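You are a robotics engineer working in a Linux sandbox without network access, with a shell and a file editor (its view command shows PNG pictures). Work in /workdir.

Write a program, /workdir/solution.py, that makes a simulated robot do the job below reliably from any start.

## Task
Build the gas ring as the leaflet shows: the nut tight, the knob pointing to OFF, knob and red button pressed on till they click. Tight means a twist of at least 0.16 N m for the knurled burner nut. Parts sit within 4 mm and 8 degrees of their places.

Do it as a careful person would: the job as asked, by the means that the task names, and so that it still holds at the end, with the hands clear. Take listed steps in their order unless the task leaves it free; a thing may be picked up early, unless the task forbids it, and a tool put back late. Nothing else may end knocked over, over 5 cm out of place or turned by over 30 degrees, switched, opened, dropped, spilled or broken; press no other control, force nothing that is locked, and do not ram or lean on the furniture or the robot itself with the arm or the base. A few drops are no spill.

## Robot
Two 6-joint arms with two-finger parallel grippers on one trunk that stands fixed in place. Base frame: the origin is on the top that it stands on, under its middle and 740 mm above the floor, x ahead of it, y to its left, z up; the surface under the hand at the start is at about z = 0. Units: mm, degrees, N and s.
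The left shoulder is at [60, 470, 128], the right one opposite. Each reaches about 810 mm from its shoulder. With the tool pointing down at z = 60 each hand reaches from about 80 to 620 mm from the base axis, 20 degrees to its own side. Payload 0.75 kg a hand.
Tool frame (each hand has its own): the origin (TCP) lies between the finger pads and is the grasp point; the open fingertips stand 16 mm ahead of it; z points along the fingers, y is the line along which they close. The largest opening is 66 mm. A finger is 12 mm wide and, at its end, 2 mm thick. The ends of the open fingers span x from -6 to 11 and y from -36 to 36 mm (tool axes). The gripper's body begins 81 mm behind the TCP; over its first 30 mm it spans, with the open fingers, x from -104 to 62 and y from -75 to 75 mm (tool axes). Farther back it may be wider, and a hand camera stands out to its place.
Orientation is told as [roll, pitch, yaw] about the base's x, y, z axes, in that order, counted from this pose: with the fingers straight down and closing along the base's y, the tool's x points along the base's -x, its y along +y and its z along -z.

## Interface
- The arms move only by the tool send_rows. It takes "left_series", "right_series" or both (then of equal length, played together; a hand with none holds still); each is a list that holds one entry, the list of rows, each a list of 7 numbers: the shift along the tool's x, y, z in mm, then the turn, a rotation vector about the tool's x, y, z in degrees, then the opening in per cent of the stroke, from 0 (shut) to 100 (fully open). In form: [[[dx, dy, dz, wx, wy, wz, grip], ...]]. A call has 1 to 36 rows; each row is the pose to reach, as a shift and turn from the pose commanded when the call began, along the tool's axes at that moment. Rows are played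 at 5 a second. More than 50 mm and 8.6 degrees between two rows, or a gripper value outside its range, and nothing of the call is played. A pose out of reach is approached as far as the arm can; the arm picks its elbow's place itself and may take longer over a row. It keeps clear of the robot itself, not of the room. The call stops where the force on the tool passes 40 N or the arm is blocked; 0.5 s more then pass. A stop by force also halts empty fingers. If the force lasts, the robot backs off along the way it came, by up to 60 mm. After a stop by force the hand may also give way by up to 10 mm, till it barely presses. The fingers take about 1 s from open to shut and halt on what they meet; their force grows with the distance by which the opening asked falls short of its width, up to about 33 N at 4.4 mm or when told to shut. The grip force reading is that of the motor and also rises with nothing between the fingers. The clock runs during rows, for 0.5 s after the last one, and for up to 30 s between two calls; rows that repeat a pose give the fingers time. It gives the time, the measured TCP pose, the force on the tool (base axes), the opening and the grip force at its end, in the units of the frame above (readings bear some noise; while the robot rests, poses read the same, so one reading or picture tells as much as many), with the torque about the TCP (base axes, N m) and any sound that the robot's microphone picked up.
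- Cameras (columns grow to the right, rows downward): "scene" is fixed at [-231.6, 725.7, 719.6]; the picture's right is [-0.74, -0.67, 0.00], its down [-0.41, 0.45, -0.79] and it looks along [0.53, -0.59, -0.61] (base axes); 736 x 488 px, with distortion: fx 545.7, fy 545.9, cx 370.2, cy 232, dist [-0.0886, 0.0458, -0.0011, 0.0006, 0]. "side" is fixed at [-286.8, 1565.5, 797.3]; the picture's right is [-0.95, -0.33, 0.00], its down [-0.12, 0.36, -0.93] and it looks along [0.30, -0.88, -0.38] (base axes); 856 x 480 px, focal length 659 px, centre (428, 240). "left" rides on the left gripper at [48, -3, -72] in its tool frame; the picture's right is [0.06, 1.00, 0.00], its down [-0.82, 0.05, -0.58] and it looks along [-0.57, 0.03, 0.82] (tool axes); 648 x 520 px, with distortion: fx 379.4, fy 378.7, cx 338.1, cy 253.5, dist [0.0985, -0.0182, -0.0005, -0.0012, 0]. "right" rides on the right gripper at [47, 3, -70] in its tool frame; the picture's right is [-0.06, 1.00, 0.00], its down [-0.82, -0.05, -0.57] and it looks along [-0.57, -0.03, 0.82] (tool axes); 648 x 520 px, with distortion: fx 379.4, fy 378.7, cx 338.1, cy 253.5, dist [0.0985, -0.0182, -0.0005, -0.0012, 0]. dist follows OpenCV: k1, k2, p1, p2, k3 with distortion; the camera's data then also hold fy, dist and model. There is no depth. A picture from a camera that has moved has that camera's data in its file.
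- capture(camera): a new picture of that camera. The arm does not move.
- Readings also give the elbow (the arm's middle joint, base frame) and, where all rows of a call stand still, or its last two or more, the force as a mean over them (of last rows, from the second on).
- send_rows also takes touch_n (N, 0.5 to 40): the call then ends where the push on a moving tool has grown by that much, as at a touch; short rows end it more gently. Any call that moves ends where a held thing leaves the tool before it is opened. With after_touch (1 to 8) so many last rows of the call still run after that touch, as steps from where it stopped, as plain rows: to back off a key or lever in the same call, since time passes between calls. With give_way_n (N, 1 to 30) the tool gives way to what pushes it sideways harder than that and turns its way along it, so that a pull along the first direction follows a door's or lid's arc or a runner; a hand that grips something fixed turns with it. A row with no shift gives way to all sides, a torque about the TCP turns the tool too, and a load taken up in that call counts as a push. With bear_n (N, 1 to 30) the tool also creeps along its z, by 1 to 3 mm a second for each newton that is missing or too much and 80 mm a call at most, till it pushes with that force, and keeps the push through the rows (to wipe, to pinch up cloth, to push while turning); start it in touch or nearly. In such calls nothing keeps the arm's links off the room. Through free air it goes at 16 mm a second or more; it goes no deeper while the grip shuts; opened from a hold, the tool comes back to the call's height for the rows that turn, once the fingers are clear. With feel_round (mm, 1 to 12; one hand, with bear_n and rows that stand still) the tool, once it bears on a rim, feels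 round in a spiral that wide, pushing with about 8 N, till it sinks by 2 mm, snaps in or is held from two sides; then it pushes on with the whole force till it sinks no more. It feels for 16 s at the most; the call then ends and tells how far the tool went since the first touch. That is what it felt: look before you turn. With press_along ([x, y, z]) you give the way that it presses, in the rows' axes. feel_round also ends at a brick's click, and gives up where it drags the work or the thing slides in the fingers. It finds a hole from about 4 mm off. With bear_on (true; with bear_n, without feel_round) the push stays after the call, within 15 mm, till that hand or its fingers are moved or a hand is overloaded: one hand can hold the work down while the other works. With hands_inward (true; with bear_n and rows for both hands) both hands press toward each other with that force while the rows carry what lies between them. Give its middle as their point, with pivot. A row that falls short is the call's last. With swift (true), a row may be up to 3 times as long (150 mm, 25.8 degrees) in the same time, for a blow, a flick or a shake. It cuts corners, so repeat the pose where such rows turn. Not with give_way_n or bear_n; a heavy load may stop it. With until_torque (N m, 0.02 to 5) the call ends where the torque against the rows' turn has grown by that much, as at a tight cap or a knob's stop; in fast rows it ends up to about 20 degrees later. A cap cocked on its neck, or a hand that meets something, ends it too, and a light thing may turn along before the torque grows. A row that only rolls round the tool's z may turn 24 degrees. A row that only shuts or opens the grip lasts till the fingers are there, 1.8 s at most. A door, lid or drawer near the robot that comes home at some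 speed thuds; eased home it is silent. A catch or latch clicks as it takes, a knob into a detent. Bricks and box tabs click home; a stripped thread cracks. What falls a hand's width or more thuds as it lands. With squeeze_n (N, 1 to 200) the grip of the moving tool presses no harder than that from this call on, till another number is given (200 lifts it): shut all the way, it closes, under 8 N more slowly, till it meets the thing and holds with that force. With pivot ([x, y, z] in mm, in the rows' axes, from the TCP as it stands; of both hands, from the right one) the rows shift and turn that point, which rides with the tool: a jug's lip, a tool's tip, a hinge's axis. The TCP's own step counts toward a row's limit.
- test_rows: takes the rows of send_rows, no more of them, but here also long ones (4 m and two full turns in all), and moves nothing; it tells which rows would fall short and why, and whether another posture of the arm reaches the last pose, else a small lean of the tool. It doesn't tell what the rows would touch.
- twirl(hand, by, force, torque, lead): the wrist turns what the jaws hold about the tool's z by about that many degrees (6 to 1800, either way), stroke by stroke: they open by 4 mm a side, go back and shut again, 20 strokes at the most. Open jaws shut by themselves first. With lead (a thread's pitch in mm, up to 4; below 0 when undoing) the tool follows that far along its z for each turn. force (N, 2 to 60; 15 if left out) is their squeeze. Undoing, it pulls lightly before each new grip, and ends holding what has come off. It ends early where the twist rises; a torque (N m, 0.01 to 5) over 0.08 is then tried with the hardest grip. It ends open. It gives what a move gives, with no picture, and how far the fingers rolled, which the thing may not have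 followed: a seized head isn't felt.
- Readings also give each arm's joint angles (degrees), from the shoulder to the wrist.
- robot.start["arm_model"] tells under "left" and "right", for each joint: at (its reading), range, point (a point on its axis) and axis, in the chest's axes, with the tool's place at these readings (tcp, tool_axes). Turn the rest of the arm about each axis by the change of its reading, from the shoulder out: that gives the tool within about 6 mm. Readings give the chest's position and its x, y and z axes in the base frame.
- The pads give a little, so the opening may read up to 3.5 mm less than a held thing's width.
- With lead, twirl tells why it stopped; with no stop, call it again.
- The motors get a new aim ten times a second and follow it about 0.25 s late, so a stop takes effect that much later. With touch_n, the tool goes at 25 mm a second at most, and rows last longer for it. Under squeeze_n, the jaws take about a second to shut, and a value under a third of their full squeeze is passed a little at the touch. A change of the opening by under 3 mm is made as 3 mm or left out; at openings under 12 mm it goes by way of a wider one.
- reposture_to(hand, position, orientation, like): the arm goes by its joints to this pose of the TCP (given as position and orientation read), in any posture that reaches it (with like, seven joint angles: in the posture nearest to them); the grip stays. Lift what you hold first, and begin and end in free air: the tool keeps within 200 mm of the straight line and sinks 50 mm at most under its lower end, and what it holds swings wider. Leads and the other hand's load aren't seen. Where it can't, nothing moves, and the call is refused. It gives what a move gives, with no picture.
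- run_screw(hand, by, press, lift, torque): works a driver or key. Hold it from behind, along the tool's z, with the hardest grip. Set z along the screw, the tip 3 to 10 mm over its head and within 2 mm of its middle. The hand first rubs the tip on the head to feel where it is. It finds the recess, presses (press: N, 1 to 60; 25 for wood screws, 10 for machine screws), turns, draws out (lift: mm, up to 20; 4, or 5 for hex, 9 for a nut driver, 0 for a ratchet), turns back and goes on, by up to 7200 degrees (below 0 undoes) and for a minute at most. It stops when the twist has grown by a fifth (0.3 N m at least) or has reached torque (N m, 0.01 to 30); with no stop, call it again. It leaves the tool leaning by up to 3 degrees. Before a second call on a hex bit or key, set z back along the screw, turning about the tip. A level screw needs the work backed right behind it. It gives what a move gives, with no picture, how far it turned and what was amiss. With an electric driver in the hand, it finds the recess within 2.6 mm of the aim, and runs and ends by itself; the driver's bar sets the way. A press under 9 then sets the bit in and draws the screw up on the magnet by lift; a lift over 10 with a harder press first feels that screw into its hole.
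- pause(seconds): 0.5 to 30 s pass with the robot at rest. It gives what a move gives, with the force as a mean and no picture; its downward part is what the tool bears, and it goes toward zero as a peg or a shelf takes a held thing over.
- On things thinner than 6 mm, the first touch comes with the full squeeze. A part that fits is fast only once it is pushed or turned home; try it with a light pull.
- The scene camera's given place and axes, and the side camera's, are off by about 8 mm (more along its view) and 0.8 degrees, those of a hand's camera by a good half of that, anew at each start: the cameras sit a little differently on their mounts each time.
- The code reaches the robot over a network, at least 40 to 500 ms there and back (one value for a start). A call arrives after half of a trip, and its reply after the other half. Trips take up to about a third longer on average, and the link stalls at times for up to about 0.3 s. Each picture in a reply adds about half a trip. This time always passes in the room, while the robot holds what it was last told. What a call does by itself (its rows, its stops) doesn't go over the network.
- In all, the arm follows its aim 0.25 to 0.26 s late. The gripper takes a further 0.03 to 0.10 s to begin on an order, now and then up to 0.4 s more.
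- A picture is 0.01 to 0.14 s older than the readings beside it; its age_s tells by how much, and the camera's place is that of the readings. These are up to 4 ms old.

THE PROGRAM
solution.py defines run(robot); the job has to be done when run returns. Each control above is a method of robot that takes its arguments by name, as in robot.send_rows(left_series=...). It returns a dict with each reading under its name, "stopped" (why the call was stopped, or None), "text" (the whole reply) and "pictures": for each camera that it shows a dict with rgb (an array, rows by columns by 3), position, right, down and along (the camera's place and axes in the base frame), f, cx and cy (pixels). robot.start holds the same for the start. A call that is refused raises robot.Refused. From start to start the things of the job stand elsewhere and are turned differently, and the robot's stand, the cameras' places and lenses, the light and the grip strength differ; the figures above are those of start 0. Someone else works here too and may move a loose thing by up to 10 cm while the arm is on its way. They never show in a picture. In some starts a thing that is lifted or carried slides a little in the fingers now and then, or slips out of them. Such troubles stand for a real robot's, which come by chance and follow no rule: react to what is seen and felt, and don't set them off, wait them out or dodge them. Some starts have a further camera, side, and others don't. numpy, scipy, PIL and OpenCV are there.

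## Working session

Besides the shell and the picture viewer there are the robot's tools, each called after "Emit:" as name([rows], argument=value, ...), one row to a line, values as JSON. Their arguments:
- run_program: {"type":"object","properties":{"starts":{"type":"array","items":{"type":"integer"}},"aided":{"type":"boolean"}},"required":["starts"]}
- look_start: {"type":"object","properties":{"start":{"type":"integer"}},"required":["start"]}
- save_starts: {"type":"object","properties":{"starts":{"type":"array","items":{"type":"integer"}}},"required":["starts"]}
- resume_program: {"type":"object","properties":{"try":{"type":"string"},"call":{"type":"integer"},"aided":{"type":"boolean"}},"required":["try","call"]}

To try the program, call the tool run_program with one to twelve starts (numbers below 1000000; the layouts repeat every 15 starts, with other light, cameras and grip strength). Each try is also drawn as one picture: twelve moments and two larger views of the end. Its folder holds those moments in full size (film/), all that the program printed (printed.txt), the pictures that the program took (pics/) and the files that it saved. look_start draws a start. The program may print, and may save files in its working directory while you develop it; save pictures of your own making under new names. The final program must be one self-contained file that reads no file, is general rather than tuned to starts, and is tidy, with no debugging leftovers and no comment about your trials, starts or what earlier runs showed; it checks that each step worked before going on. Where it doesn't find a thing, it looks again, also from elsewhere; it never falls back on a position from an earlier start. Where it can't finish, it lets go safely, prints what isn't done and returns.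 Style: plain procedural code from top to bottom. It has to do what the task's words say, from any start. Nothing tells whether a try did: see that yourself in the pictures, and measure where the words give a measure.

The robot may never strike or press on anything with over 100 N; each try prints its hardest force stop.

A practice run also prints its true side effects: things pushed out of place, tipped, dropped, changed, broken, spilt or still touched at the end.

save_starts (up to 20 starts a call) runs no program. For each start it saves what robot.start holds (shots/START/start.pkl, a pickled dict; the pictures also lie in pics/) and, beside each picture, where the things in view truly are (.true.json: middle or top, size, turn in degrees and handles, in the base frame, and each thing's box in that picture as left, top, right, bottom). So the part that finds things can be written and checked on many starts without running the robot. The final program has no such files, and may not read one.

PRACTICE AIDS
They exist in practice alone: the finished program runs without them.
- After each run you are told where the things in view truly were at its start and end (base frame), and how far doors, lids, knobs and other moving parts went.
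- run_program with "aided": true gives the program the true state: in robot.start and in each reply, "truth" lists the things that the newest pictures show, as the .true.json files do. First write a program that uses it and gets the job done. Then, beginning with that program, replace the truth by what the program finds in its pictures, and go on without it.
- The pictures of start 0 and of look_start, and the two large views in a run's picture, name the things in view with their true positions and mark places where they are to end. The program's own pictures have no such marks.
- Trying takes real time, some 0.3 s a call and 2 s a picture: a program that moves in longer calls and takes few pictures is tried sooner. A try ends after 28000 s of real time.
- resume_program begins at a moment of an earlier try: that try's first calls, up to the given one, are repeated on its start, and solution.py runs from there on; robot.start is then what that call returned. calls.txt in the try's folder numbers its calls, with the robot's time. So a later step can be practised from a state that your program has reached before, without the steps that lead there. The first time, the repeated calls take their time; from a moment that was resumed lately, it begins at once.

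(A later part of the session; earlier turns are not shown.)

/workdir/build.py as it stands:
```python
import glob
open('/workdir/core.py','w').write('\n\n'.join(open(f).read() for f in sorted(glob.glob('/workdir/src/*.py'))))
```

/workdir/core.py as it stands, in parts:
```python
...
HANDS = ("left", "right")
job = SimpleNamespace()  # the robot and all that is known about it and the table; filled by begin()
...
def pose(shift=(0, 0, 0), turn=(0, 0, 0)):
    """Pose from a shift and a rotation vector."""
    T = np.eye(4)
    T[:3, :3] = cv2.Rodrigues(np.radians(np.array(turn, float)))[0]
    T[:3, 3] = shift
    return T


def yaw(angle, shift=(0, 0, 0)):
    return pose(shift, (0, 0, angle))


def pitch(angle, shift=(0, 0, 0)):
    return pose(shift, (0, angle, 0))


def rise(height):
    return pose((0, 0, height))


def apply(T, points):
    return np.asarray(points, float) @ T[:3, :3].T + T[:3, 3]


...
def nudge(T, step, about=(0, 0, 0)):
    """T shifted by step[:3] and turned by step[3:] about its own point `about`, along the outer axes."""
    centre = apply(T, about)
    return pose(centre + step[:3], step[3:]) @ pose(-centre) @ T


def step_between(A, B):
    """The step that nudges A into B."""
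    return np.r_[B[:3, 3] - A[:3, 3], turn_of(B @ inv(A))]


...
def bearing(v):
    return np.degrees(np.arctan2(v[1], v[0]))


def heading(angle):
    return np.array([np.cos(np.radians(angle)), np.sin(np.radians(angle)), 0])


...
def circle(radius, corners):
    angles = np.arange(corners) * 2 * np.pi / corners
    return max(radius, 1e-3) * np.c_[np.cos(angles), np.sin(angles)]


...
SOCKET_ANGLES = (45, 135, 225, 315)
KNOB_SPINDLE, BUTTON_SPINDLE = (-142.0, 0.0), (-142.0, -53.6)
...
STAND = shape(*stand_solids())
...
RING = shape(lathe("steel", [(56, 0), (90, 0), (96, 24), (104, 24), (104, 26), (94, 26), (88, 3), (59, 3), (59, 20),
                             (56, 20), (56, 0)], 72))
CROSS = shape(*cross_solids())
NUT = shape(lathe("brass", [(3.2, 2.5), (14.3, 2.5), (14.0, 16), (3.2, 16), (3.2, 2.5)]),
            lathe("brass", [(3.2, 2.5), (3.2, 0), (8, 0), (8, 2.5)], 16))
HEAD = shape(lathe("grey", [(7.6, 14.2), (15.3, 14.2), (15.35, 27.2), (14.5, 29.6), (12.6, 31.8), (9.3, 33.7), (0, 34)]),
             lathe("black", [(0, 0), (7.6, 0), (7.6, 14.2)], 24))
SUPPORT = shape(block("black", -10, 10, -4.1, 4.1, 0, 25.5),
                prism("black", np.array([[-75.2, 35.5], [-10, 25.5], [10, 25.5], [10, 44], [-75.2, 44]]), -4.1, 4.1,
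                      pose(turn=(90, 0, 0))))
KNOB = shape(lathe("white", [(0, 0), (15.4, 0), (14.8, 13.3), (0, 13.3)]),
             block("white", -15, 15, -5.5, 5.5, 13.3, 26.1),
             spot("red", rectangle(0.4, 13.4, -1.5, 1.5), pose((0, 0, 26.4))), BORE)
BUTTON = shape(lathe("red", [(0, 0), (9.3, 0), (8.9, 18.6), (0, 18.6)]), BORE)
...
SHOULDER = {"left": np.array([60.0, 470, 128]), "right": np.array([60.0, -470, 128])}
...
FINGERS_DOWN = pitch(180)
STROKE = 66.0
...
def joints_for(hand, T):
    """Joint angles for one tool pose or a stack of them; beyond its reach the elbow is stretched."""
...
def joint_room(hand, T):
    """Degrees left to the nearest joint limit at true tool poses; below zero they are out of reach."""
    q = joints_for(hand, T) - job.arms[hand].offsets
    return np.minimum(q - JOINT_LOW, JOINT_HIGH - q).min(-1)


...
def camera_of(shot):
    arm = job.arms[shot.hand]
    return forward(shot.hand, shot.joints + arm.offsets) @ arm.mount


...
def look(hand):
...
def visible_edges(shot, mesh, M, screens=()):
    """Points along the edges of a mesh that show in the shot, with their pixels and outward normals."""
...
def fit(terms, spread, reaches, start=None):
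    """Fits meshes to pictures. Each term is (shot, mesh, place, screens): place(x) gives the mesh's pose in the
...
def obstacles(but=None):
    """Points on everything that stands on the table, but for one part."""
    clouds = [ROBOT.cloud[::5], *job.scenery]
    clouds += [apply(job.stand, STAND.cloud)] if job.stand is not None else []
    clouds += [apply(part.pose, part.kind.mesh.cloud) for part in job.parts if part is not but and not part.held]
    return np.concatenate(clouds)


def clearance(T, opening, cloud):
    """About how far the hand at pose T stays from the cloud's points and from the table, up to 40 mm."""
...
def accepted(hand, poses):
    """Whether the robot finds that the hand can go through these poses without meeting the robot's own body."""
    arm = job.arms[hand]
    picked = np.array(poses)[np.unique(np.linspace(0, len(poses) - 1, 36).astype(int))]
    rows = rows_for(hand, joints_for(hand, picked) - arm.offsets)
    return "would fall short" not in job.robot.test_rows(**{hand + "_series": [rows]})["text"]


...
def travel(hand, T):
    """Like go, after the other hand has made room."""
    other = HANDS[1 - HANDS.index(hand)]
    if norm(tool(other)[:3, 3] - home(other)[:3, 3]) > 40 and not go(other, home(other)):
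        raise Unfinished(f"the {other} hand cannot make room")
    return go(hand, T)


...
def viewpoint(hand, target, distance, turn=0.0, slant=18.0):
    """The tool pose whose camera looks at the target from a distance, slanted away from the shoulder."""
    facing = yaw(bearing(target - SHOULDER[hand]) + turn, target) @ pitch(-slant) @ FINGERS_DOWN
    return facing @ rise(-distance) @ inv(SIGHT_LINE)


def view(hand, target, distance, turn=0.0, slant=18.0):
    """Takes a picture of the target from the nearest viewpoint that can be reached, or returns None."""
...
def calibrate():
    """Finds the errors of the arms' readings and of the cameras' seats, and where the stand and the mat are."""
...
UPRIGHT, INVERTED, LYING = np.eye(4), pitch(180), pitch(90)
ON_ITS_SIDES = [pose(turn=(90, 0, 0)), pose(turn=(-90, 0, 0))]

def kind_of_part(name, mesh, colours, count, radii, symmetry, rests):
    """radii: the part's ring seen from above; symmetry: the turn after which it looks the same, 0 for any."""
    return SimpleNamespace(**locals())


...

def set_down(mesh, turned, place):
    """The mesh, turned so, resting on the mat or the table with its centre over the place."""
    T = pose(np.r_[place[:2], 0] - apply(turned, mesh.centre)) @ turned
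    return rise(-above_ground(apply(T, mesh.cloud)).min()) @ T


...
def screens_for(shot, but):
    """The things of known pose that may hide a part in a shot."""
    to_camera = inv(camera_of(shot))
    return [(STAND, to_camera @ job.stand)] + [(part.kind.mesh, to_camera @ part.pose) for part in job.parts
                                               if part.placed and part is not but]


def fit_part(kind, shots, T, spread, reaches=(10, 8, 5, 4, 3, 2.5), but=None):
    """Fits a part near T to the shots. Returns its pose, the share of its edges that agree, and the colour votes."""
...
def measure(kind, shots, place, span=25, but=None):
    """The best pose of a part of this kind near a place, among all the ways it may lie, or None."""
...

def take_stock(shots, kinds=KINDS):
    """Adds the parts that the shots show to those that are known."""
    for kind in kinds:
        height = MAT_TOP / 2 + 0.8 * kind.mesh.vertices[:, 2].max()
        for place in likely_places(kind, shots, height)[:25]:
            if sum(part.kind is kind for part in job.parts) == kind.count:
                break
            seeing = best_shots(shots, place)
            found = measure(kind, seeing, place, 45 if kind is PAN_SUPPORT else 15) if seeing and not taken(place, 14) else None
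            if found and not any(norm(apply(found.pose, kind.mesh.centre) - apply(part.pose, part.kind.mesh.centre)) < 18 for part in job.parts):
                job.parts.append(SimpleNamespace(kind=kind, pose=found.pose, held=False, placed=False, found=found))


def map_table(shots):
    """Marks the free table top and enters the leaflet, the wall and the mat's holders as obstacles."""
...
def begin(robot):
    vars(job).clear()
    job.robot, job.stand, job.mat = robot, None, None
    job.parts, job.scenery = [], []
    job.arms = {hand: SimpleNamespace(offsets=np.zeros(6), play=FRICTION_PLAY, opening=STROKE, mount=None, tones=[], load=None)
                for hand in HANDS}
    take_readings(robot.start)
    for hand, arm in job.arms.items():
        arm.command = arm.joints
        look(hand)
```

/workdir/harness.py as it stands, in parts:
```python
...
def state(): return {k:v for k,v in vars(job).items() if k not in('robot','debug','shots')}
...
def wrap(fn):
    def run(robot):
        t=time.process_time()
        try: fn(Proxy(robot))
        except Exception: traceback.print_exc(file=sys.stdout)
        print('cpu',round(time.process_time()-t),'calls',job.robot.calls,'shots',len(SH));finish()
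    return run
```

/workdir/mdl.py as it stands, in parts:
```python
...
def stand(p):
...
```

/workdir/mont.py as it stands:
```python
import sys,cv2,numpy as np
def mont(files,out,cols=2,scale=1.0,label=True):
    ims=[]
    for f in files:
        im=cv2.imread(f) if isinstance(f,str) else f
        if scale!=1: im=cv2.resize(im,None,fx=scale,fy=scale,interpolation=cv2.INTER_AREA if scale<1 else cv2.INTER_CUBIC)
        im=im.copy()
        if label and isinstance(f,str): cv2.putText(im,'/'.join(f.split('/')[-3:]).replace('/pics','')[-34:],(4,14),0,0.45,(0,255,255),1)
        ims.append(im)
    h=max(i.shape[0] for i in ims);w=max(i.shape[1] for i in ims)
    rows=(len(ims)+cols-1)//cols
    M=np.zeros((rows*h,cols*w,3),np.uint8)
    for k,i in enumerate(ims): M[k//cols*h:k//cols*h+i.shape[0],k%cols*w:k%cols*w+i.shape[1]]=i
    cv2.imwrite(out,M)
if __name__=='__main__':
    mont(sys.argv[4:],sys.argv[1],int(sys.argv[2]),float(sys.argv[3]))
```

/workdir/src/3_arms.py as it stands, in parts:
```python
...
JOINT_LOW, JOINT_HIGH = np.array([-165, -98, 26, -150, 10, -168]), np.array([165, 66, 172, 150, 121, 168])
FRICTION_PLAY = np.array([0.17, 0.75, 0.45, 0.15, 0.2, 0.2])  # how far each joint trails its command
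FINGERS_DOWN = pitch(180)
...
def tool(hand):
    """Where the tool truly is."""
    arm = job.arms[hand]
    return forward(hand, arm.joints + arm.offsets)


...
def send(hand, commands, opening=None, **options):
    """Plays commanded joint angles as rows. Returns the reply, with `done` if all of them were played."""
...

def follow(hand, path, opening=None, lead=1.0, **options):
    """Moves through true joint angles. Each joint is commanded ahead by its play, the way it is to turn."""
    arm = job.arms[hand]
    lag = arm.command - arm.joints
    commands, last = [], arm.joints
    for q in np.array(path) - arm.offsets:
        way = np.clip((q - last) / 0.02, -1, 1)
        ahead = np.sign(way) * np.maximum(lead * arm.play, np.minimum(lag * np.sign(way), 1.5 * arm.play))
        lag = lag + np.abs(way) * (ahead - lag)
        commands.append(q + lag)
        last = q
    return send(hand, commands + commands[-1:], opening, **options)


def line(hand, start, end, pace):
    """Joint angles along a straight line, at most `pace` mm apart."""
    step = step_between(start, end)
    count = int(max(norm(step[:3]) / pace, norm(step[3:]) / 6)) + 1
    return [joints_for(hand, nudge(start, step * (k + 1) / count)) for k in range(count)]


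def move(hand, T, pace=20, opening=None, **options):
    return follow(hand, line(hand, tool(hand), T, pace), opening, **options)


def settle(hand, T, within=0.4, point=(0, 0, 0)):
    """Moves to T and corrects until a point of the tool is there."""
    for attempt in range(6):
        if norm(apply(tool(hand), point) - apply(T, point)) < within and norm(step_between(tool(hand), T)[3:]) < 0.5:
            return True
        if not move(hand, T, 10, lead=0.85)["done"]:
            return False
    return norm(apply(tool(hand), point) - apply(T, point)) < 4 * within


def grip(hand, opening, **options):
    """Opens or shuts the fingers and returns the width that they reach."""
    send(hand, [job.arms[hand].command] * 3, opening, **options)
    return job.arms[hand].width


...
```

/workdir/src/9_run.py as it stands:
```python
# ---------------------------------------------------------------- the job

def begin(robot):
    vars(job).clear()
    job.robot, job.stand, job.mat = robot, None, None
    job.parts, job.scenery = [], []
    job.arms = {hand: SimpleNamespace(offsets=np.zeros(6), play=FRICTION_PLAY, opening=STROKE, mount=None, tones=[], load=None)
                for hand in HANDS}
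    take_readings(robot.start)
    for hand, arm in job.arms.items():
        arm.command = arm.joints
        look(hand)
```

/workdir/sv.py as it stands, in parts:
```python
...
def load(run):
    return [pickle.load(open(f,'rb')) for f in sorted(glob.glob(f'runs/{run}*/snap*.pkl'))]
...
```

```bash
cd /workdir; python - <<'E'
s=open('src/3_arms.py').read()
a=s.index('def follow(');b=s.index('def line(')
s=s[:a]+'''def follow(hand, path, opening=None, free=True, **options):
    """Moves through true joint angles. Friction makes each joint trail its command, so it is commanded ahead by the
    lag that it last showed when turning that way; a move through free air brings these lags up to date."""
    arm = job.arms[hand]
    start, lag, ways = arm.joints, arm.command - arm.joints, np.zeros(6)
    path, commands = np.array(path) - arm.offsets, []
    turned_up = lag > arm.lags.mean(0)
    for before, q in zip([start, *path], path):
        turning = np.abs(q - before) > 0.03
        ways = np.where(turning, np.sign(q - before), ways)
        lag = np.where(turning, np.where(ways > 0, *arm.lags), lag)
        commands.append(q + lag)
    reply = send(hand, commands + commands[-1:] * 2, opening, **options)
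    if free and reply["done"]:
        miss = np.clip(path[-1] - arm.joints, -1, 1) * np.abs(ways)
        reversed_nearby = ((ways > 0) != turned_up) & (np.abs(path - start).max() < 8)
        play = np.clip(np.ptp(arm.lags, axis=0) / 2 + 0.3 * ways * miss * reversed_nearby, *np.outer((0.5, 1.6), PLAY))
        shown = np.where(ways > 0, *arm.lags) + 0.8 * miss
        arm.lags = np.where(ways == 0, arm.lags, shown - ways * play + np.outer((1, -1), play))
    return reply


'''+s[b:]
a=s.index('def settle(');b=s.index('def grip(')
s=s[:a]+'''def settle(hand, T, within=0.5):
    """Moves to T and corrects until the tool is over it; a small error in height is left alone."""
    for attempt in range(7):
        miss = step_between(T, tool(hand))
        if norm(miss[:2]) < within * (1 + attempt / 4) and abs(miss[2]) < 1.5 and norm(miss[3:]) < 0.7:
            return True
        if not move(hand, rise(miss[2] - 0.3 if abs(miss[2]) < 1.2 else 0) @ T, 6)["done"]:
            return False
    return norm(step_between(T, tool(hand))[:3]) < 3


'''+s[b:]
s=s.replace("FRICTION_PLAY = np.array([0.17, 0.75, 0.45, 0.15, 0.2, 0.2])  # how far each joint trails its command","PLAY = np.array([0.14, 0.95, 0.35, 0.14, 0.2, 0.17])  # about how far each joint trails its command")
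open('src/3_arms.py','w').write(s)
s=open('src/9_run.py').read()
s=s.replace("play=FRICTION_PLAY","lags=np.array([PLAY, -PLAY])")
open('src/9_run.py','w').write(s)
E
python build.py
cat > solution.py <<'E'
import sys,os; sys.path.insert(0,'/workdir')
from harness import *
from core import *
def main(robot):
    begin(robot);rng=np.random.default_rng(1)
    for h,P in (('right',(330,-20,150)),('left',(200,60,130)),('left',(330,20,130)),('right',(200,-300,130))):
        T=viewpoint(h,np.array(P,float),100,20)
        print('travel',travel(h,T),step_between(T,tool(h)))
        for k in range(4):
            G=nudge(T,np.r_[rng.normal(0,2,3),rng.normal(0,1,3)]);e=[];c=robot.calls
            ok=settle(h,G);s=f'{h} {ok} n{robot.calls-c} {step_between(G,tool(h))[:3]}'
            c=robot.calls;ok=settle(h,rise(-12)@G,0.35);s+=f' {ok} n{robot.calls-c} {step_between(rise(-12)@G,tool(h))[:3]}'
            for d in (-16,-30,0):
                move(h,rise(d)@G,4);e.append(step_between(rise(d)@G,tool(h)))
            print(s,'down',' '.join(str(v[:3]) for v in e))
        print(job.arms[h].lags)
run=wrap(main)
E
```

```text
(no output)
```

Emit:
run_program(starts=[2], aided=true)

```text
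start 2: the program ran to its end; ended at 277 s after 189 calls; force stops 0; side effects: none; picture: runs/014_start2/film.png
truly, at the start (base frame, mm): gas ring stand middle [302.0, 20.0, 48.0], turned -90.0 degrees; steel drip ring middle [342.0, 285.0, 21.0], turned -90.0 degrees; burner cross middle [177.0, -168.0, 18.0], turned 68.0 degrees; burner head middle [191.0, -400.0, 17.0], turned -58.0 degrees; burner head middle [262.0, -275.0, 25.0], turned -90.0 degrees; burner head middle [147.0, -286.0, 17.0], turned -8.0 degrees; burner head middle [446.0, -403.0, 17.0], turned -122.0 degrees; pan support middle [388.0, -160.0, 28.0], turned 0.0 degrees; pan support middle [388.0, -218.0, 29.0], turned 0.0 degrees; pan support middle [388.0, -276.0, 29.0], turned 0.0 degrees; pan support middle [388.0, -334.0, 29.0], turned 0.0 degrees; knurled burner nut middle [172.0, 189.0, 16.0], turned 87.0 degrees; gas knob middle [81.0, 304.0, 13.0], turned -20.0 degrees; igniter button middle [189.0, 282.0, 18.0], turned -90.0 degrees; green parts board middle [307.0, 20.0, 14.0], turned -90.0 degrees; gas ring leaflet middle [577.0, 26.0, 133.0], turned -91.0 degrees
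truly, at the end (base frame, mm): gas ring stand middle [302.0, 20.0, 48.0], turned -90.0 degrees; steel drip ring middle [342.0, 285.0, 21.0], turned -90.0 degrees; burner cross middle [177.0, -168.0, 18.0], turned 68.0 degrees; burner head middle [191.0, -400.0, 17.0], turned -58.0 degrees; burner head middle [262.0, -275.0, 25.0], turned -90.0 degrees; burner head middle [147.0, -286.0, 17.0], turned -8.0 degrees; burner head middle [446.0, -403.0, 17.0], turned -122.0 degrees; pan support middle [388.0, -160.0, 28.0], turned 0.0 degrees; pan support middle [388.0, -218.0, 29.0], turned 0.0 degrees; pan support middle [388.0, -276.0, 29.0], turned 0.0 degrees; pan support middle [388.0, -334.0, 29.0], turned 0.0 degrees; knurled burner nut middle [172.0, 189.0, 16.0], turned 87.0 degrees; gas knob middle [81.0, 304.0, 13.0], turned -20.0 degrees; igniter button middle [189.0, 282.0, 18.0], turned -90.0 degrees; green parts board middle [307.0, 20.0, 14.0], turned -90.0 degrees
.03]
right True n4 [-0.14  0.47 -0.57] False n7 [ 0.36  1.27 -2.97] down [-0.64  0.17 -1.77] [ 0.66 -2.03  1.43] [-0.84  0.07 -1.27]
right True n3 [-0.58 -0.05 -0.93] False n7 [-0.38 -0.75 -3.53] down [-0.08 -0.15  6.47] [ 0.42 -0.55  1.57] [ 1.12 -1.35 -0.53]
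right True n2 [0.52 0.14 1.26] True n2 [ 0.32 -0.06  0.66] down [-0.38 -0.36 -0.94] [0.52 0.54 0.76] [-0.58 -0.46 -1.44]
right True n2 [-0.19  0.23  0.18] True n7 [-1.99 -0.97 -1.22] down [0.21 1.43 2.58] [ 0.11 -0.37  0.58] [ 2.11  0.13 -0.42]
[[-0.05 -0.36  1.41  0.57 -0.22 -0.01]
 [-0.34 -2.97  0.29  0.37 -0.55 -0.33]]
travel True [-5.63 -1.18 -2.61  0.41 -0.18  0.35]
left True n4 [ 0.2  -0.31 -0.86] True n6 [-0.2  -0.41  0.74] down [ 1.   -1.41  1.74] [ 0.8   0.29 -0.36] [ 0.2   0.39 -1.26]
left True n4 [-0.66  0.14 -0.85] True n6 [-0.56 -0.56 -0.85] down [-0.56  0.04  1.25] [-0.56  0.24 -0.85] [-0.06  2.44 -1.15]
left True n2 [ 0.2  -0.29 -0.74] True n5 [ 0.1  -0.49 -0.34] down [ 0.9   0.21 -0.34] [ 0.4  -0.39  1.86] [-0.2   0.51 -1.04]
left True n1 [0.32 0.5  0.29] True n3 [ 0.12 -0.1  -0.81] down [ 0.42 -0.5  -0.11] [0.32 0.9  0.79] [-0.88  0.4  -0.61]
[[ 0.11  1.16 -0.01 -0.01  0.19  0.05]
 [-0.14 -1.06 -0.98 -0.29 -0.01 -0.12]]
travel True [-0.18 -0.43 -0.61 -0.09  0.2   0.14]
left True n5 [ 0.53 -0.21  0.95] True n3 [-0.07 -0.31 -0.65] down [-0.57  0.09 -2.55] [-0.37 -0.01  2.35] [-0.57  0.49  0.75]
left True n7 [ 0.06 -0.89 -0.13] True n6 [-0.04  0.21 -0.13] down [-0.04 -0.79 -3.43] [-1.04 -1.29  2.87] [-1.64  1.11  0.27]
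left True n1 [ 0.21  0.12 -0.94] True n2 [-0.19 -0.08 -0.24] down [-1.49 -0.58 -0.74] [ 0.21  0.12 -0.34] [-0.59  2.42 -0.84]
left True n2 [ 0.05 -0.55  0.59] True n6 [ 0.45 -0.35 -0.11] down [ 0.25 -0.75 -1.51] [-0.15 -0.15 -1.11] [-0.65  0.15  0.09]
[[ 0.01  1.24 -0.19  0.34  0.72 -0.16]
 [-0.22 -1.55 -1.31  0.04  0.14 -0.33]]
travel True [-1.3  -0.92 -1.91 -0.38 -0.18  0.47]
right True n6 [-0.38 -0.02 -0.31] True n3 [ 0.32 -0.22 -1.11] down [-0.48 -0.22 -0.01] [ 0.72 -0.02  0.29] [ 0.12 -0.22  1.39]
right True n2 [0.02 0.67 0.24] True n1 [-0.38  0.17 -0.06] down [ 1.02 -0.43 -0.26] [-0.78  0.27  0.44] [-0.18  0.97 -0.96]
right True n2 [-0.37  0.32  0.27] True n4 [ 0.63 -0.08  0.97] down [ 0.23 -0.18  0.07] [-0.17  0.42 -0.03] [-0.47 -0.38 -0.53]
right True n3 [ 0.25 -0.73 -1.22] True n2 [-0.05  0.37 -0.02] down [0.15 0.47 0.38] [ 1.55 -0.03  0.98] [-1.05  0.37  0.18]
[[-0.03  0.49  0.37  0.38  0.46  0.12]
 [-0.22 -0.79 -0.63  0.24  0.09 -0.23]]
cpu 1 calls 189 shots 2
```

```bash
cd /workdir; python - <<'E'
s=open('src/7_parts.py').read()
a=s.index('def kind_of_part');b=s.index('def set_down')
s=s[:a]+'''def grasps(centre, spins, width, gap, tilts, beyond=(5, 2.5), ahead=3.0):
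    """Ways to hold a part about a centre: the fingers close across `width`, along the part's y turned by a spin, and
    are tilted about that line; their tips reach `beyond` the centre. Shallow grasps cost more."""
    return [SimpleNamespace(pose=yaw(spin, centre) @ pitch(tilt) @ FINGERS_DOWN @ pose((-ahead, 0, reach - 16)),
                            width=width, opening=min(width + 2 * gap, STROKE), tilt=abs(tilt), cost=beyond[0] - reach)
            for spin in spins for tilt in tilts for reach in beyond]


def kind_of_part(name, mesh, colours, radii, symmetry, rests, grasps, seats, entry, steepest):
    """radii: the part's ring seen from above; symmetry: the turn after which it looks the same, 0 for any; seats:
    its places on the stand or the cross; entry: how far it goes in; steepest: the tilt of the hand allowed there."""
    return SimpleNamespace(**locals())


ALL_ROUND = range(-180, 180, 5)
DRIP_RING = kind_of_part("drip ring", RING, ["steel"], (58, 104), 0, [UPRIGHT, INVERTED],
                         grasps((57.5, 0, 12), (90, 270), 3, 8, (-10, 0, 10), (6, 4)), [rise(48.1)], 24, 10)
BURNER_CROSS = kind_of_part("cross", CROSS, ["rust"], (0, 40), 90, [UPRIGHT, INVERTED],
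                            grasps((0, 0, 10), [45], 52, 7, (-10, -5, 0, 5, 10), (6, 4)), [rise(30.2)], 40, 10)
BURNER_NUT = kind_of_part("nut", NUT, ["brass"], (0, 14), 0, [UPRIGHT, LYING, INVERTED],
                          grasps((0, 0, 9), [0], 28.4, 7, ALL_ROUND, (6, 4, 2), 0), [rise(53.1)], 17, 0)
BURNER_HEAD = kind_of_part("head", HEAD, ["grey", "black"], (0, 16), 0, [UPRIGHT, LYING, INVERTED],
                           grasps((0, 0, 21), [0], 30.6, 5, ALL_ROUND),
                           [pose(38 * heading(angle) + (0, 0, 5.8)) for angle in range(0, 360, 90)], 14, 25)
PAN_SUPPORT = kind_of_part("support", SUPPORT, ["black"], (0, 11), 360, [UPRIGHT] + ON_ITS_SIDES,
                           grasps((-2, 0, 35), (0, 180), 8.2, 8, range(-45, 50, 5), (7, 4)),
                           [yaw(angle) @ pose((123.3, 0, 58.6)) for angle in SOCKET_ANGLES], 21.4, 45)
GAS_KNOB = kind_of_part("knob", KNOB, ["white"], (0, 16), 360, [UPRIGHT] + ON_ITS_SIDES + [INVERTED],
                        grasps((0, 0, 20), (0, 180), 11, 8, range(-30, 35, 5), (5, 3)), [pose((*KNOB_SPINDLE, 37.1))], 9, 20)
RED_BUTTON = kind_of_part("button", BUTTON, ["red"], (0, 10), 0, [UPRIGHT, LYING, INVERTED],
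                          grasps((0, 0, 10), [0], 18.3, 7, ALL_ROUND), [pose((*BUTTON_SPINDLE, 37.1))], 9, 20)
KINDS = [DRIP_RING, BURNER_CROSS, BURNER_NUT, BURNER_HEAD, PAN_SUPPORT, GAS_KNOB, RED_BUTTON]  # in the leaflet's order


'''+s[b:]
s=s.replace("== kind.count","== len(kind.seats)").replace("def take_stock(shots, kinds=KINDS)","def take_stock(shots, kinds)")
open('src/7_parts.py','w').write(s)
E
cat > src/8_handling.py <<'E'
# ---------------------------------------------------------------- choosing how to move a part

BACK_OFF = 65  # how far the hand stays back from a grasp to look at the part


def tilt_of(T):
    return np.degrees(np.arccos(np.clip(np.abs(T[..., 2, 2]), 0, 1)))


def turns_of(kind, T):
    """The poses in which a part looks as it does in T."""
    return np.array([T @ yaw(angle) for angle in range(0, 360, kind.symmetry or 10)])


def stances(hand, grasp, poses):
    """What it costs the arm to hold a part in each of these poses; infinite where it cannot."""
    tools = poses @ grasp.pose
    room = np.min([joint_room(hand, T) for T in (tools, tools @ rise(-BACK_OFF), rise(55) @ tools)], axis=0)
    cost = (tilt_of(tools) / 25) ** 2 + (np.maximum(25 - room, 0) / 12) ** 2
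    return np.where((room > 0) & (tools[:, 2, 2] < -0.5), cost, np.inf)


def best_stance(hand, grasp, poses, costs, cloud, limit):
    """The cheapest of the poses at which the fingers have room, with its cost, if that is under the limit."""
    best = (limit, None)
    for k in np.argsort(costs):
        if costs[k] >= best[0]:
            break
        T = poses[k] @ grasp.pose
        gap = min(clearance(T @ rise(-back), grasp.opening, cloud) - back / 8 for back in (0, 25, BACK_OFF))
        cost = costs[k] + (max(5 - gap, 0) / 3) ** 2
        beside_body = min(norm(T[:2, 3] - axis[:2]) for axis in (*SHOULDER.values(), np.zeros(2))) < 210
        if gap > -0.5 and cost < best[0] and (not beside_body or accepted(hand, [T @ rise(-BACK_OFF), T, rise(55) @ T])):
            best = (cost, poses[k])
    return best


def best_move(part, goals, steepest=180):
    """The cheapest hand and grasp that take a part to one of the goals, which are poses for each hand; or None."""
    starts, cloud = turns_of(part.kind, part.pose), obstacles(part)
    options = [(hand, grasp, stances(hand, grasp, starts), stances(hand, grasp, goals[hand]))
               for hand in HANDS if len(goals[hand]) for grasp in part.kind.grasps if grasp.tilt <= steepest]
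    least, best = 30.0, None
    for hand, grasp, taking, leaving in sorted(options, key=lambda o: o[1].cost / 3 + o[2].min() + o[3].min()):
        cost, start = best_stance(hand, grasp, starts, taking + grasp.cost / 3, cloud, least - leaving.min())
        if start is not None:
            cost, goal = best_stance(hand, grasp, goals[hand], leaving + cost, cloud, least)
            if goal is not None:
                least, best = cost, SimpleNamespace(hand=hand, grasp=grasp, start=start, goal=goal, cost=cost)
    return best


def base_of(kind):
    """The mesh and the pose of what a part of this kind sits on."""
    if kind is BURNER_HEAD:
        return CROSS, next(part.pose for part in job.parts if part.kind is BURNER_CROSS)
    return STAND, job.stand


# ---------------------------------------------------------------- taking and placing

def nearest_turn(kind, T, like):
    """T turned about its own axis, as far as the part's symmetry allows, to lie like the other pose."""
    angle = bearing((inv(T) @ like)[:3, 0])
    return T @ yaw(kind.symmetry * round(angle / kind.symmetry) if kind.symmetry else angle)


def measure_in_hand(hand):
    """Finds how the part sits in the fingers. Returns the shot, or None if the part is not there."""
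    arm, shot = job.arms[hand], look(hand)
    mesh, to_camera = arm.load.kind.mesh, inv(arm.mount)
    pads = apply(inv(arm.grasp), (3, 0, 10))
    x, agreement = fit([(shot, mesh, lambda x: to_camera @ nudge(arm.grasp, x, pads), ())],
                       [2, 0.5, 2, 1, 4, 1], (12, 8, 6, 4, 3, 3))
    arm.grasp = nudge(arm.grasp, x, pads)
    note('in hand', x, agreement, shot=shot, mesh=mesh, M=to_camera @ arm.grasp)
    return shot


def pick(part, plan):
    """Takes the part and lifts it. Returns whether it is in the fingers."""
    hand, arm, kind = plan.hand, job.arms[plan.hand], part.kind
    if not travel(hand, plan.start @ plan.grasp.pose @ rise(-BACK_OFF)):
        return False
    shot = look(hand)
    found = fit_part(kind, [shot], plan.start, [3, 3, 1.5, 1, 1, 2], but=part)
    note('before pick', step_between(plan.start, found.pose), found.agreement, found.fill, shot=shot, mesh=kind.mesh, M=inv(camera_of(shot)) @ found.pose)
    if found.agreement < 0.4:
        return False
    part.pose = found.pose
    T = part.pose @ plan.grasp.pose
    move(hand, T @ rise(-28), 10, plan.grasp.opening)
    settle(hand, T @ rise(-18), 1.5)
    move(hand, T @ rise(-3), 5)
    settle(hand, T, 1.0)
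    width = grip(hand, 0)
    note('grip', width, step_between(T, tool(hand)))
    arm.grasp = inv(tool(hand)) @ part.pose
    arm.grasp = pose((0, -apply(arm.grasp @ plan.grasp.pose, (3, 0, 10))[1], 0)) @ arm.grasp
    arm.load, part.held = part, True
    move(hand, pose(part.pose[:3, 2] * 25 if kind is PAN_SUPPORT else (0, 0, 10)) @ tool(hand), 5, free=False)
    move(hand, rise(30) @ tool(hand), 10)
    measure_in_hand(hand)
    return True


def aim(hand, seat):
    """Looks at the held part and at its seat. Returns the tool pose that would put it there."""
    arm, shot = job.arms[hand], measure_in_hand(hand)
    mesh, base = base_of(arm.load.kind)
    to_camera = inv(camera_of(shot))
    screens = [screen for screen in screens_for(shot, None) if screen[0] is not mesh]
    screens.append((arm.load.kind.mesh, inv(arm.mount) @ arm.grasp))
    x, agreement = fit([(shot, mesh, lambda x: to_camera @ nudge(base, x, seat[:3, 3]), screens)],
                       [2, 2, 1, 0.3, 0.3, 1], (10, 6, 4, 3, 3))
    seen = nudge(base, x, seat[:3, 3])
    note('seat', x, agreement, shot=shot, mesh=mesh, M=to_camera @ seen, screens=screens)
    return nearest_turn(arm.load.kind, seen @ seat, tool(hand) @ arm.grasp) @ inv(arm.grasp)


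def let_go(hand, opening):
    arm = job.arms[hand]
    arm.load.pose, arm.load.held = tool(hand) @ arm.grasp, False
    arm.load = None
    grip(hand, opening)
    move(hand, tool(hand) @ rise(-25), 6, free=False)
    move(hand, tool(hand) @ rise(25 - BACK_OFF), 15)
    grip(hand, STROKE)
E
python build.py; cat >> harness.py <<'E'
import os
VIS=[]
def note(*a,shot=None,mesh=None,M=None,screens=()):
    f=lambda v:(f'{v:.2f}' if isinstance(v,(float,np.floating)) else str(np.round(v,2)) if isinstance(v,np.ndarray) else str(v))
    print(f'[{job.robot.calls}]'+(f'#{shot.n}' if shot else ''),*map(f,a))
    if shot is not None:
        os.makedirs('vis',exist_ok=True);p=f'vis/{shot.n:03d}.jpg'
        im=cv2.imread(p) if os.path.exists(p) else np.ascontiguousarray(shot.image[...,::-1])
        if mesh is not None:
            for x,y in core.visible_edges(shot,mesh,M,screens).pixels: cv2.circle(im,(int(x*16),int(y*16)),9,(0,255,255) if not screens else (255,0,255),-1,cv2.LINE_AA,4)
        cv2.putText(im,f'{shot.n} {a[0]}',(3,515),0,0.5,(0,255,255),1);cv2.imwrite(p,im,[1,92])
core.note=note
def checkpoint(name):
    "state that a resumed try can load"
    s=state();s['parts']=[dict(vars(p),kind=p.kind.name) for p in job.parts]
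    s['arms']={h:dict(vars(a),load=job.parts.index(a.load) if a.load else None) for h,a in job.arms.items()}
    pickle.dump(s,open(f'ck_{name}.pkl','wb'));print('checkpoint',name,'call',job.robot.calls)
def restore(robot,path):
    s=pickle.load(open('/workdir/runs/'+path+'.pkl','rb'));vars(job).clear();vars(job).update(s);job.robot=robot;K={k.name:k for k in core.KINDS}
    job.parts=[core.SimpleNamespace(**dict(p,kind=K[p['kind']])) for p in s['parts']]
    job.arms={h:core.SimpleNamespace(**dict(a,load=None if a['load'] is None else job.parts[a['load']])) for h,a in s['arms'].items()}
def true_parts():
    W=lambda p:core.apply(job.mat@core.pose((-307,-20,-8)),p);T={}
    for n,l in job.robot.truth.items():
        for c,t in l:
            if n.endswith(('head','support')): T[(n,tuple(t['centre']))]=t
            else: T[n]=t
    return [(k,W(t['centre']),t) for k in core.KINDS for t in T.values() if t['name'].endswith(k.name)]
def tell(name):
    r=job.robot.last_capture.get('truth') or []
    print('   truth',[(t['centre'],t['yaw'],t['tilt']) for t in r if t['name'].endswith(name)])
E
cat > solution.py <<'E'
import sys,os; sys.path.insert(0,'/workdir')
from harness import *
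from core import *
def main(robot):
    begin(robot);shots=calibrate();map_table(shots)
    for k,c,t in true_parts():
        rest=UPRIGHT if t['tilt']<45 else LYING if t['tilt']<135 else INVERTED
        job.parts.append(SimpleNamespace(kind=k,pose=pose(c-apply(yaw(t['yaw'])@rest,k.mesh.centre))@yaw(t['yaw'])@rest,held=False,placed=False))
    checkpoint('cal')
run=wrap(main)
E
```

```text
(no output)
```

Emit:
run_program(starts=[2], aided=true)

```text
start 2: the program ran to its end; ended at 92 s after 85 calls; force stops 0; side effects: none; picture: runs/015_start2/film.png
truly, at the start (base frame, mm): gas ring stand middle [302.0, 20.0, 48.0], turned -90.0 degrees; steel drip ring middle [342.0, 285.0, 21.0], turned -90.0 degrees; burner cross middle [177.0, -168.0, 18.0], turned 68.0 degrees; burner head middle [191.0, -400.0, 17.0], turned -58.0 degrees; burner head middle [262.0, -275.0, 25.0], turned -90.0 degrees; burner head middle [147.0, -286.0, 17.0], turned -8.0 degrees; burner head middle [446.0, -403.0, 17.0], turned -122.0 degrees; pan support middle [388.0, -160.0, 28.0], turned 0.0 degrees; pan support middle [388.0, -218.0, 29.0], turned 0.0 degrees; pan support middle [388.0, -276.0, 29.0], turned 0.0 degrees; pan support middle [388.0, -334.0, 29.0], turned 0.0 degrees; knurled burner nut middle [172.0, 189.0, 16.0], turned 87.0 degrees; gas knob middle [81.0, 304.0, 13.0], turned -20.0 degrees; igniter button middle [189.0, 282.0, 18.0], turned -90.0 degrees; green parts board middle [307.0, 20.0, 14.0], turned -90.0 degrees; gas ring leaflet middle [577.0, 26.0, 133.0], turned -91.0 degrees
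truly, at the end (base frame, mm): gas ring stand middle [302.0, 20.0, 48.0], turned -90.0 degrees; steel drip ring middle [342.0, 285.0, 21.0], turned -90.0 degrees; burner cross middle [177.0, -168.0, 18.0], turned 68.0 degrees; burner head middle [191.0, -400.0, 17.0], turned -58.0 degrees; burner head middle [262.0, -275.0, 25.0], turned -90.0 degrees; burner head middle [147.0, -286.0, 17.0], turned -8.0 degrees; burner head middle [446.0, -403.0, 17.0], turned -122.0 degrees; pan support middle [388.0, -160.0, 28.0], turned 0.0 degrees; pan support middle [388.0, -218.0, 29.0], turned 0.0 degrees; pan support middle [388.0, -276.0, 29.0], turned 0.0 degrees; pan support middle [388.0, -334.0, 29.0], turned 0.0 degrees; knurled burner nut middle [172.0, 189.0, 16.0], turned 87.0 degrees; gas knob middle [81.0, 304.0, 13.0], turned -20.0 degrees; igniter button middle [189.0, 282.0, 18.0], turned -90.0 degrees; green parts board middle [307.0, 20.0, 14.0], turned -90.0 degrees
checkpoint cal call 85
cpu 17 calls 85 shots 28
```

```bash
cd /workdir; export OMP_NUM_THREADS=1; cat > t14.py <<'E'
from harness import *
from core import *
import time
class Fake:
    calls=0
    def test_rows(s,**k): s.calls+=1;return dict(text='')
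restore(Fake(),'015_start2/ck_cal')
print(job.stand[:3,3],job.mat[:3,3])
for k in KINDS:
    for seat in k.seats:
        part=next(p for p in job.parts if p.kind is k and not p.placed);t=time.time();c=job.robot.calls
        G=turns_of(k,base_of(k)[1]@seat);m=best_move(part,{h:G for h in HANDS},k.steepest)
        if m:
            T0,T1=m.start@m.grasp.pose,m.goal@m.grasp.pose
            print(k.name,part.pose[:3,3].round(),m.hand,'cost %.1f'%m.cost,'tilt',m.grasp.tilt,m.grasp.cost,joints_for(m.hand,T0).round(),joints_for(m.hand,T1).round(),'gap %.1f %.1f'%(clearance(T0,m.grasp.opening,obstacles(part)),clearance(T1,m.grasp.opening,obstacles(part))),'%.1fs'%(time.time()-t),job.robot.calls-c)
        else: print(k.name,None,'%.1fs'%(time.time()-t))
        part.pose=G[0];part.placed=True
E
python t14.py
```

```text
[335.53  18.69   8.  ] [313.79  18.71   8.  ]
drip ring [351. 283.   8.] left cost 0.0 tilt 0 0 [-40.  15. 110.   0.  55. -40.] [-58.  26.  82.  -0.  72. 103.] gap 6.0 15.5 0.0s 0
cross [ 182. -168.    8.] right cost 1.4 tilt 5 0 [ 66.   5. 125.   5.  46. -50.] [61. 44. 56. -1. 76. 17.] gap 3.5 2.0 0.1s 0
nut [180. 189.   8.] left cost 0.4 tilt 0 0 [-67.   4. 127.  -0.  49. 136.] [-59.  38.  61.   0.  81. -58.] gap 3.0 5.9 0.0s 0
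head [ 194. -400.    0.] right cost 1.7 tilt 20 0 [ 19.  -9. 145.   6.  63.  13.] [  64.   43.   56.  -19.   73. -111.] gap 5.6 3.3 0.2s 8
head [ 266. -276.    8.] right cost 1.6 tilt 20 0 [ 57.  -2. 134. -27.  50. 105.] [ 59.  40.  61.  11.  63. -34.] gap 5.3 3.3 0.1s 0
head [ 151. -286.    0.] right cost 1.7 tilt 0 0 [ 63. -14. 147.  -0.  48.  71.] [64. 42. 54.  0. 84. 64.] gap 8.0 1.8 0.6s 16
head [ 449. -406.    0.] right cost 1.1 tilt 0 0 [  9.  17. 107.  -0.  56. 131.] [ 59.  39.  61.   0.  81. -31.] gap 8.0 1.8 0.4s 0
support [ 426. -162.    6.] right cost 8.9 tilt 35 3 [ 52.  18. 108. -45.  39.  84.] [ 61.  48.  43. -11.  55.  20.] gap 2.7 6.0 0.1s 0
support [ 425. -220.    7.] right cost 6.1 tilt 35 0 [ 46.  12. 119. -49.  33. -95.] [ 61.  47.  46.  34.  78. 101.] gap 4.3 4.7 0.1s 0
support [ 425. -278.    7.] right cost 0.3 tilt 5 0 [  29.   15.  106.   -3.   55. -149.] [64. 23. 80.  2. 81. 19.] gap 6.1 5.9 0.1s 0
support [ 424. -336.    7.] right cost 1.8 tilt 5 0 [ 19.  17. 103.   2.  65.  18.] [46. 40. 52.  5. 88. 91.] gap 6.1 5.8 0.1s 0
knob [ 90. 305.  -0.] left cost 0.2 tilt 5 0 [-74. -19. 151.  -5.  51. -50.] [-71.  27.  81.  -5.  74. -69.] gap 12.2 10.7 0.0s 2
button [198. 282.   9.] left cost 0.0 tilt 0 0 [-54.  -8. 141.  -0.  47.  36.] [-75.  37.  65.   0.  77. -74.] gap 5.7 8.9 0.0s 1
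```

```bash
cd /workdir; cat > dv.py <<'E'
from harness import *
from core import *
def inspect(part,hand):
    c=apply(part.pose,part.kind.mesh.centre);d=200+1.2*part.kind.radii[1]
    shots=[s for s in (view(hand,c,d,35,30),view(hand,c,d,-35,30)) if s]
    f=measure(part.kind,shots,c,30,part)
    if f:
        part.pose=f.pose
        for s in shots: note('inspect',part.kind.name,f.pose[:3,3],tilt_of(f.pose),f.agreement,f.fill,shot=s,mesh=part.kind.mesh,M=inv(camera_of(s))@f.pose)
    else: note('inspect failed')
    return f
def hover(k,seat):
    part=next(p for p in job.parts if p.kind is k and not p.placed)
    G=turns_of(k,base_of(k)[1]@seat);goals={h:G for h in HANDS};m=best_move(part,goals,k.steepest)
    inspect(part,m.hand);m=best_move(part,goals,k.steepest);h=m.hand;note('plan',h,m.cost,m.grasp.tilt)
    assert pick(part,m);tell(k.name)
    assert travel(h,rise(k.entry+14)@m.goal@inv(job.arms[h].grasp))
    G=aim(h,seat);settle(h,rise(k.entry+5)@G,0.8);G=aim(h,seat);tell(k.name);settle(h,rise(k.entry+2)@G,0.4)
    return part,m,h,G
def where(h,G,txt):
    a=job.arms[h];note(txt,step_between(G@a.grasp,tool(h)@a.grasp),'F',a.force,'w',a.width)
def verify(part,h,seat):
    s=look(h);k=part.kind;G=nearest_turn(k,base_of(k)[1]@seat,part.pose);f=fit_part(k,[s],G,[3,3,4,3,3,5],but=part);part.pose=f.pose;part.placed=True
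    note('verify',step_between(G,f.pose),f.agreement,f.fill,shot=s,mesh=k.mesh,M=inv(camera_of(s))@f.pose);tell(k.name)
def simple(k,seat):
    part,m,h,G=hover(k,seat);where(h,G,'over')
    move(h,rise(-1)@G,3,free=False);where(h,G,'down')
    if step_between(G,tool(h))[2]>3:
        r=send(h,[job.arms[h].command]*2,bear_n=8,feel_round=4,press_along=list(map(float,-tool(h)[2,:3])));where(h,G,'felt')
    let_go(h,m.grasp.opening);verify(part,h,seat)
E
cat > solution.py <<'E'
import sys,os; sys.path.insert(0,'/workdir')
from dv import *
def main(robot):
    restore(robot,'015_start2/ck_cal')
    simple(DRIP_RING,DRIP_RING.seats[0]);checkpoint('ring')
    simple(BURNER_CROSS,BURNER_CROSS.seats[0]);checkpoint('cross')
    part,m,h,G=hover(BURNER_NUT,BURNER_NUT.seats[0]);where(h,G,'over');job.G=G;checkpoint('nut')
run=wrap(main)
E
```

```text
(no output)
```

Emit:
resume_program(try="015_start2", call=85, aided=true)

```text
start 2: the program ran to its end; ended at 286 s after 122 calls; force stops 0; side effects: ring nut is still touched; picture: runs/016_start2/film.png
truly, at the start (base frame, mm): gas ring stand middle [302.0, 20.0, 48.0], turned -90.0 degrees; steel drip ring middle [342.0, 285.0, 21.0], turned -90.0 degrees; burner cross middle [177.0, -168.0, 18.0], turned 68.0 degrees; burner head middle [191.0, -400.0, 17.0], turned -58.0 degrees; burner head middle [262.0, -275.0, 25.0], turned -90.0 degrees; burner head middle [147.0, -286.0, 17.0], turned -8.0 degrees; burner head middle [446.0, -403.0, 17.0], turned -122.0 degrees; pan support middle [388.0, -160.0, 28.0], turned 0.0 degrees; pan support middle [388.0, -218.0, 29.0], turned 0.0 degrees; pan support middle [388.0, -276.0, 29.0], turned 0.0 degrees; pan support middle [388.0, -334.0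, 29.0], turned 0.0 degrees; knurled burner nut middle [172.0, 189.0, 16.0], turned 87.0 degrees; gas knob middle [81.0, 304.0, 13.0], turned -20.0 degrees; igniter button middle [189.0, 282.0, 18.0], turned -90.0 degrees; green parts board middle [307.0, 20.0, 14.0], turned -90.0 degrees; gas ring leaflet middle [577.0, 26.0, 133.0], turned -91.0 degrees
truly, at the end (base frame, mm): gas ring stand middle [302.0, 20.0, 48.0], turned -90.0 degrees; steel drip ring middle [329.0, 21.0, 70.0], turned 19.0 degrees; burner cross middle [329.0, 20.0, 54.0], turned 2.0 degrees; burner head middle [191.0, -400.0, 17.0], turned -58.0 degrees; burner head middle [262.0, -275.0, 25.0], turned -90.0 degrees; burner head middle [147.0, -286.0, 17.0], turned -8.0 degrees; burner head middle [446.0, -403.0, 17.0], turned -122.0 degrees; pan support middle [388.0, -160.0, 28.0], turned 0.0 degrees; pan support middle [388.0, -218.0, 28.0], turned 0.0 degrees; pan support middle [388.0, -276.0, 28.0], turned 0.0 degrees; pan support middle [388.0, -334.0, 28.0], turned 0.0 degrees; knurled burner nut middle [330.0, 18.0, 90.0], turned 125.0 degrees; gas knob middle [81.0, 304.0, 13.0], turned -20.0 degrees; igniter button middle [189.0, 282.0, 18.0], turned -90.0 degrees; green parts board middle [307.0, 20.0, 14.0], turned -90.0 degrees; gas ring leaflet middle [577.0, 26.0, 133.0], turned -91.0 degrees
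.04  0.08  0.04 -0.61] F [-3.5  5.3 -3.6] w 2.40
[43] down [ 1.12  1.38  3.9  -0.02 -0.05 -0.32] F [-0.3  5.9 12.3] w 2.90
   [44 send_rows] the left tool went since the first touch: [0.2, 4.9, -3.1]
[44] felt [ 0.61  5.29  1.89 -1.26 -0.19 -1.06] F [-3.3  2.   9. ] w 2.40
[49]#6 verify [-0.49  2.28  1.13 -0.89  0.35  0.03] 0.78 0.06
   truth [([329.0, 21.0, 70.0], 19.0, 0)]
checkpoint ring call 49
[59]#7 inspect cross [ 181.59 -168.44    8.87] 0.23 0.92 0.70
[59]#8 inspect cross [ 181.59 -168.44    8.87] 0.23 0.92 0.70
[59] plan right 2.37 5
[62]#9 before pick [-0.06  0.62 -0.61  0.34  0.12  0.08] 0.85 0.77
[67] grip 51.80 [ 0.62 -1.   -0.64 -0.   -0.01  0.08]
[70]#10 in hand [ 0.86 -0.07  0.02 -0.11 -0.96 -0.13] [[  0.66 554.  ]]
   truth [([177.0, -173.0, 54.0], 68.0, 0)]
[74]#11 in hand [ 0.37  0.02 -0.6  -0.02  0.48 -0.  ] [[  0.62 543.  ]]
[74]#11 seat [-0.11 -0.96  2.05  0.5  -0.19  0.14] [[  0.81 191.  ]]
[78]#12 in hand [-0.3   0.    0.43  0.03 -0.51 -0.02] [[  0.62 548.  ]]
[78]#12 seat [ 0.13 -0.72  0.21 -0.   -0.17  0.21] [[  0.69 131.  ]]
   truth [([329.0, 18.0, 93.0], 0.0, 0)]
[82] over [-0.15  0.46 42.49  0.01  0.06 -0.02] F [-0.6 -2.3 -5.6] w 51.80
[83] down [ 1.69  2.18 21.82  1.54 -1.12  0.04] F [-2.2 -5.6 22.3] w 51.80
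   [84 send_rows] the right tool went since the first touch: [-2.0, -2.0, -14.7] | stopped in row 2 (right hand): it sank and bears again, or is held from two sides; the commanded pose is now the measured one
[84] felt [-0.29  0.79  7.15  3.54 -1.59  1.31] F [-1.9 -2.7  2.3] w 51.80
[89]#13 verify [ 0.17 -0.23  5.54  0.31 -0.44  1.64] 0.82 0.59
   truth [([329.0, 20.0, 54.0], 2.0, 0)]
checkpoint cross call 89
[98]#14 inspect nut [179.46 189.81   9.11] 1.11 0.83 0.78
[98]#15 inspect nut [179.46 189.81   9.11] 1.11 0.83 0.78
[98] plan left 1.41 0
[102]#16 before pick [-0.22 -0.82  0.21 -0.11  0.18 -0.16] 0.81 0.81
[107] grip 28.10 [-0.63  0.48 -1.   -0.21  0.2  -0.29]
[110]#17 in hand [-0.82  0.09  2.    0.85  0.52 -0.06] [[  0.84 224.  ]]
   truth [([172.0, 191.0, 61.0], 86.0, 1)]
[114]#18 in hand [ 0.2   0.15 -0.62 -0.6  -0.31 -0.06] [[  0.8 221. ]]
[114]#18 seat [-0.61 -0.45  2.33  0.31 -0.18  0.18] [[  0.81 180.  ]]
[118]#19 in hand [ 0.1  -0.07 -0.22  0.12  0.22  0.02] [[  0.83 221.  ]]
[118]#19 seat [-0.47 -0.48  2.05  0.33 -0.09  0.29] [[  0.8 189. ]]
   truth [([329.0, 18.0, 94.0], 125.0, 2)]
[122] over [ 0.67 -0.23 19.02 -0.05 -0.15 -0.02] F [ 4.9 -7.1 -0.5] w 28.10
checkpoint nut call 122
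cpu 7 calls 122 shots 20
```

```bash
cd /workdir; head -22 runs/016_start2/printed.txt | cut -c1-200; cat > vm.py <<'E'
import sys,glob,cv2
from mont import mont
run=sorted(glob.glob(f'/workdir/runs/{sys.argv[1]}*'))[-1] if 'start' not in sys.argv[1] else '/workdir/runs/'+sys.argv[1]
ids=[int(a) for a in sys.argv[4:]];sc=float(sys.argv[3])
mont([cv2.imread(f'{run}/vis/{i:03d}.jpg') for i in ids],'/workdir/v/a.png',int(sys.argv[2]),sc)
E
python vm.py 016 3 0.8 2 3 5 6 11 12 13 17 19
```

```text
[8]#0 inspect drip ring [350.   284.77   8.92] 0.60 0.75 0.44
[8]#1 inspect drip ring [350.   284.77   8.92] 0.60 0.75 0.44
[8] plan left 0.00 0
[12]#2 before pick [ 1.1  -1.43  0.83  0.35  0.75 -0.04] 0.72 0.07
[18] grip 2.40 [ 0.36 -0.27  1.36  0.02  0.31 -0.01]
[21]#3 in hand [ 1.61  0.22  0.97 -0.2   0.23 -0.47] [[  0.67 162.  ]]
   truth [([338.0, 285.0, 59.0], -89.0, 0)]
[37]#4 in hand [-0.1  -0.08 -0.26 -0.29  0.24 -0.03] [[  0.68 161.  ]]
[37]#4 seat [ 0.15  0.42  0.67  0.02  0.15 -0.42] [[  0.72 167.  ]]
[41]#5 in hand [-0.08 -0.02 -0.09 -0.27  0.13 -0.06] [[  0.71 164.  ]]
[41]#5 seat [-0.14  0.41  0.74  0.12 -0.04 -0.21] [[  0.69 147.  ]]
   truth [([329.0, 16.0, 95.0], 20.0, 2)]
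[42] over [-0.9  -0.04 26.04  0.08  0.04 -0.61] F [-3.5  5.3 -3.6] w 2.40
[43] down [ 1.12  1.38  3.9  -0.02 -0.05 -0.32] F [-0.3  5.9 12.3] w 2.90
   [44 send_rows] the left tool went since the first touch: [0.2, 4.9, -3.1]
[44] felt [ 0.61  5.29  1.89 -1.26 -0.19 -1.06] F [-3.3  2.   9. ] w 2.40
[49]#6 verify [-0.49  2.28  1.13 -0.89  0.35  0.03] 0.78 0.06
   truth [([329.0, 21.0, 70.0], 19.0, 0)]
checkpoint ring call 49
[59]#7 inspect cross [ 181.59 -168.44    8.87] 0.23 0.92 0.70
[59]#8 inspect cross [ 181.59 -168.44    8.87] 0.23 0.92 0.70
[59] plan right 2.37 5
```

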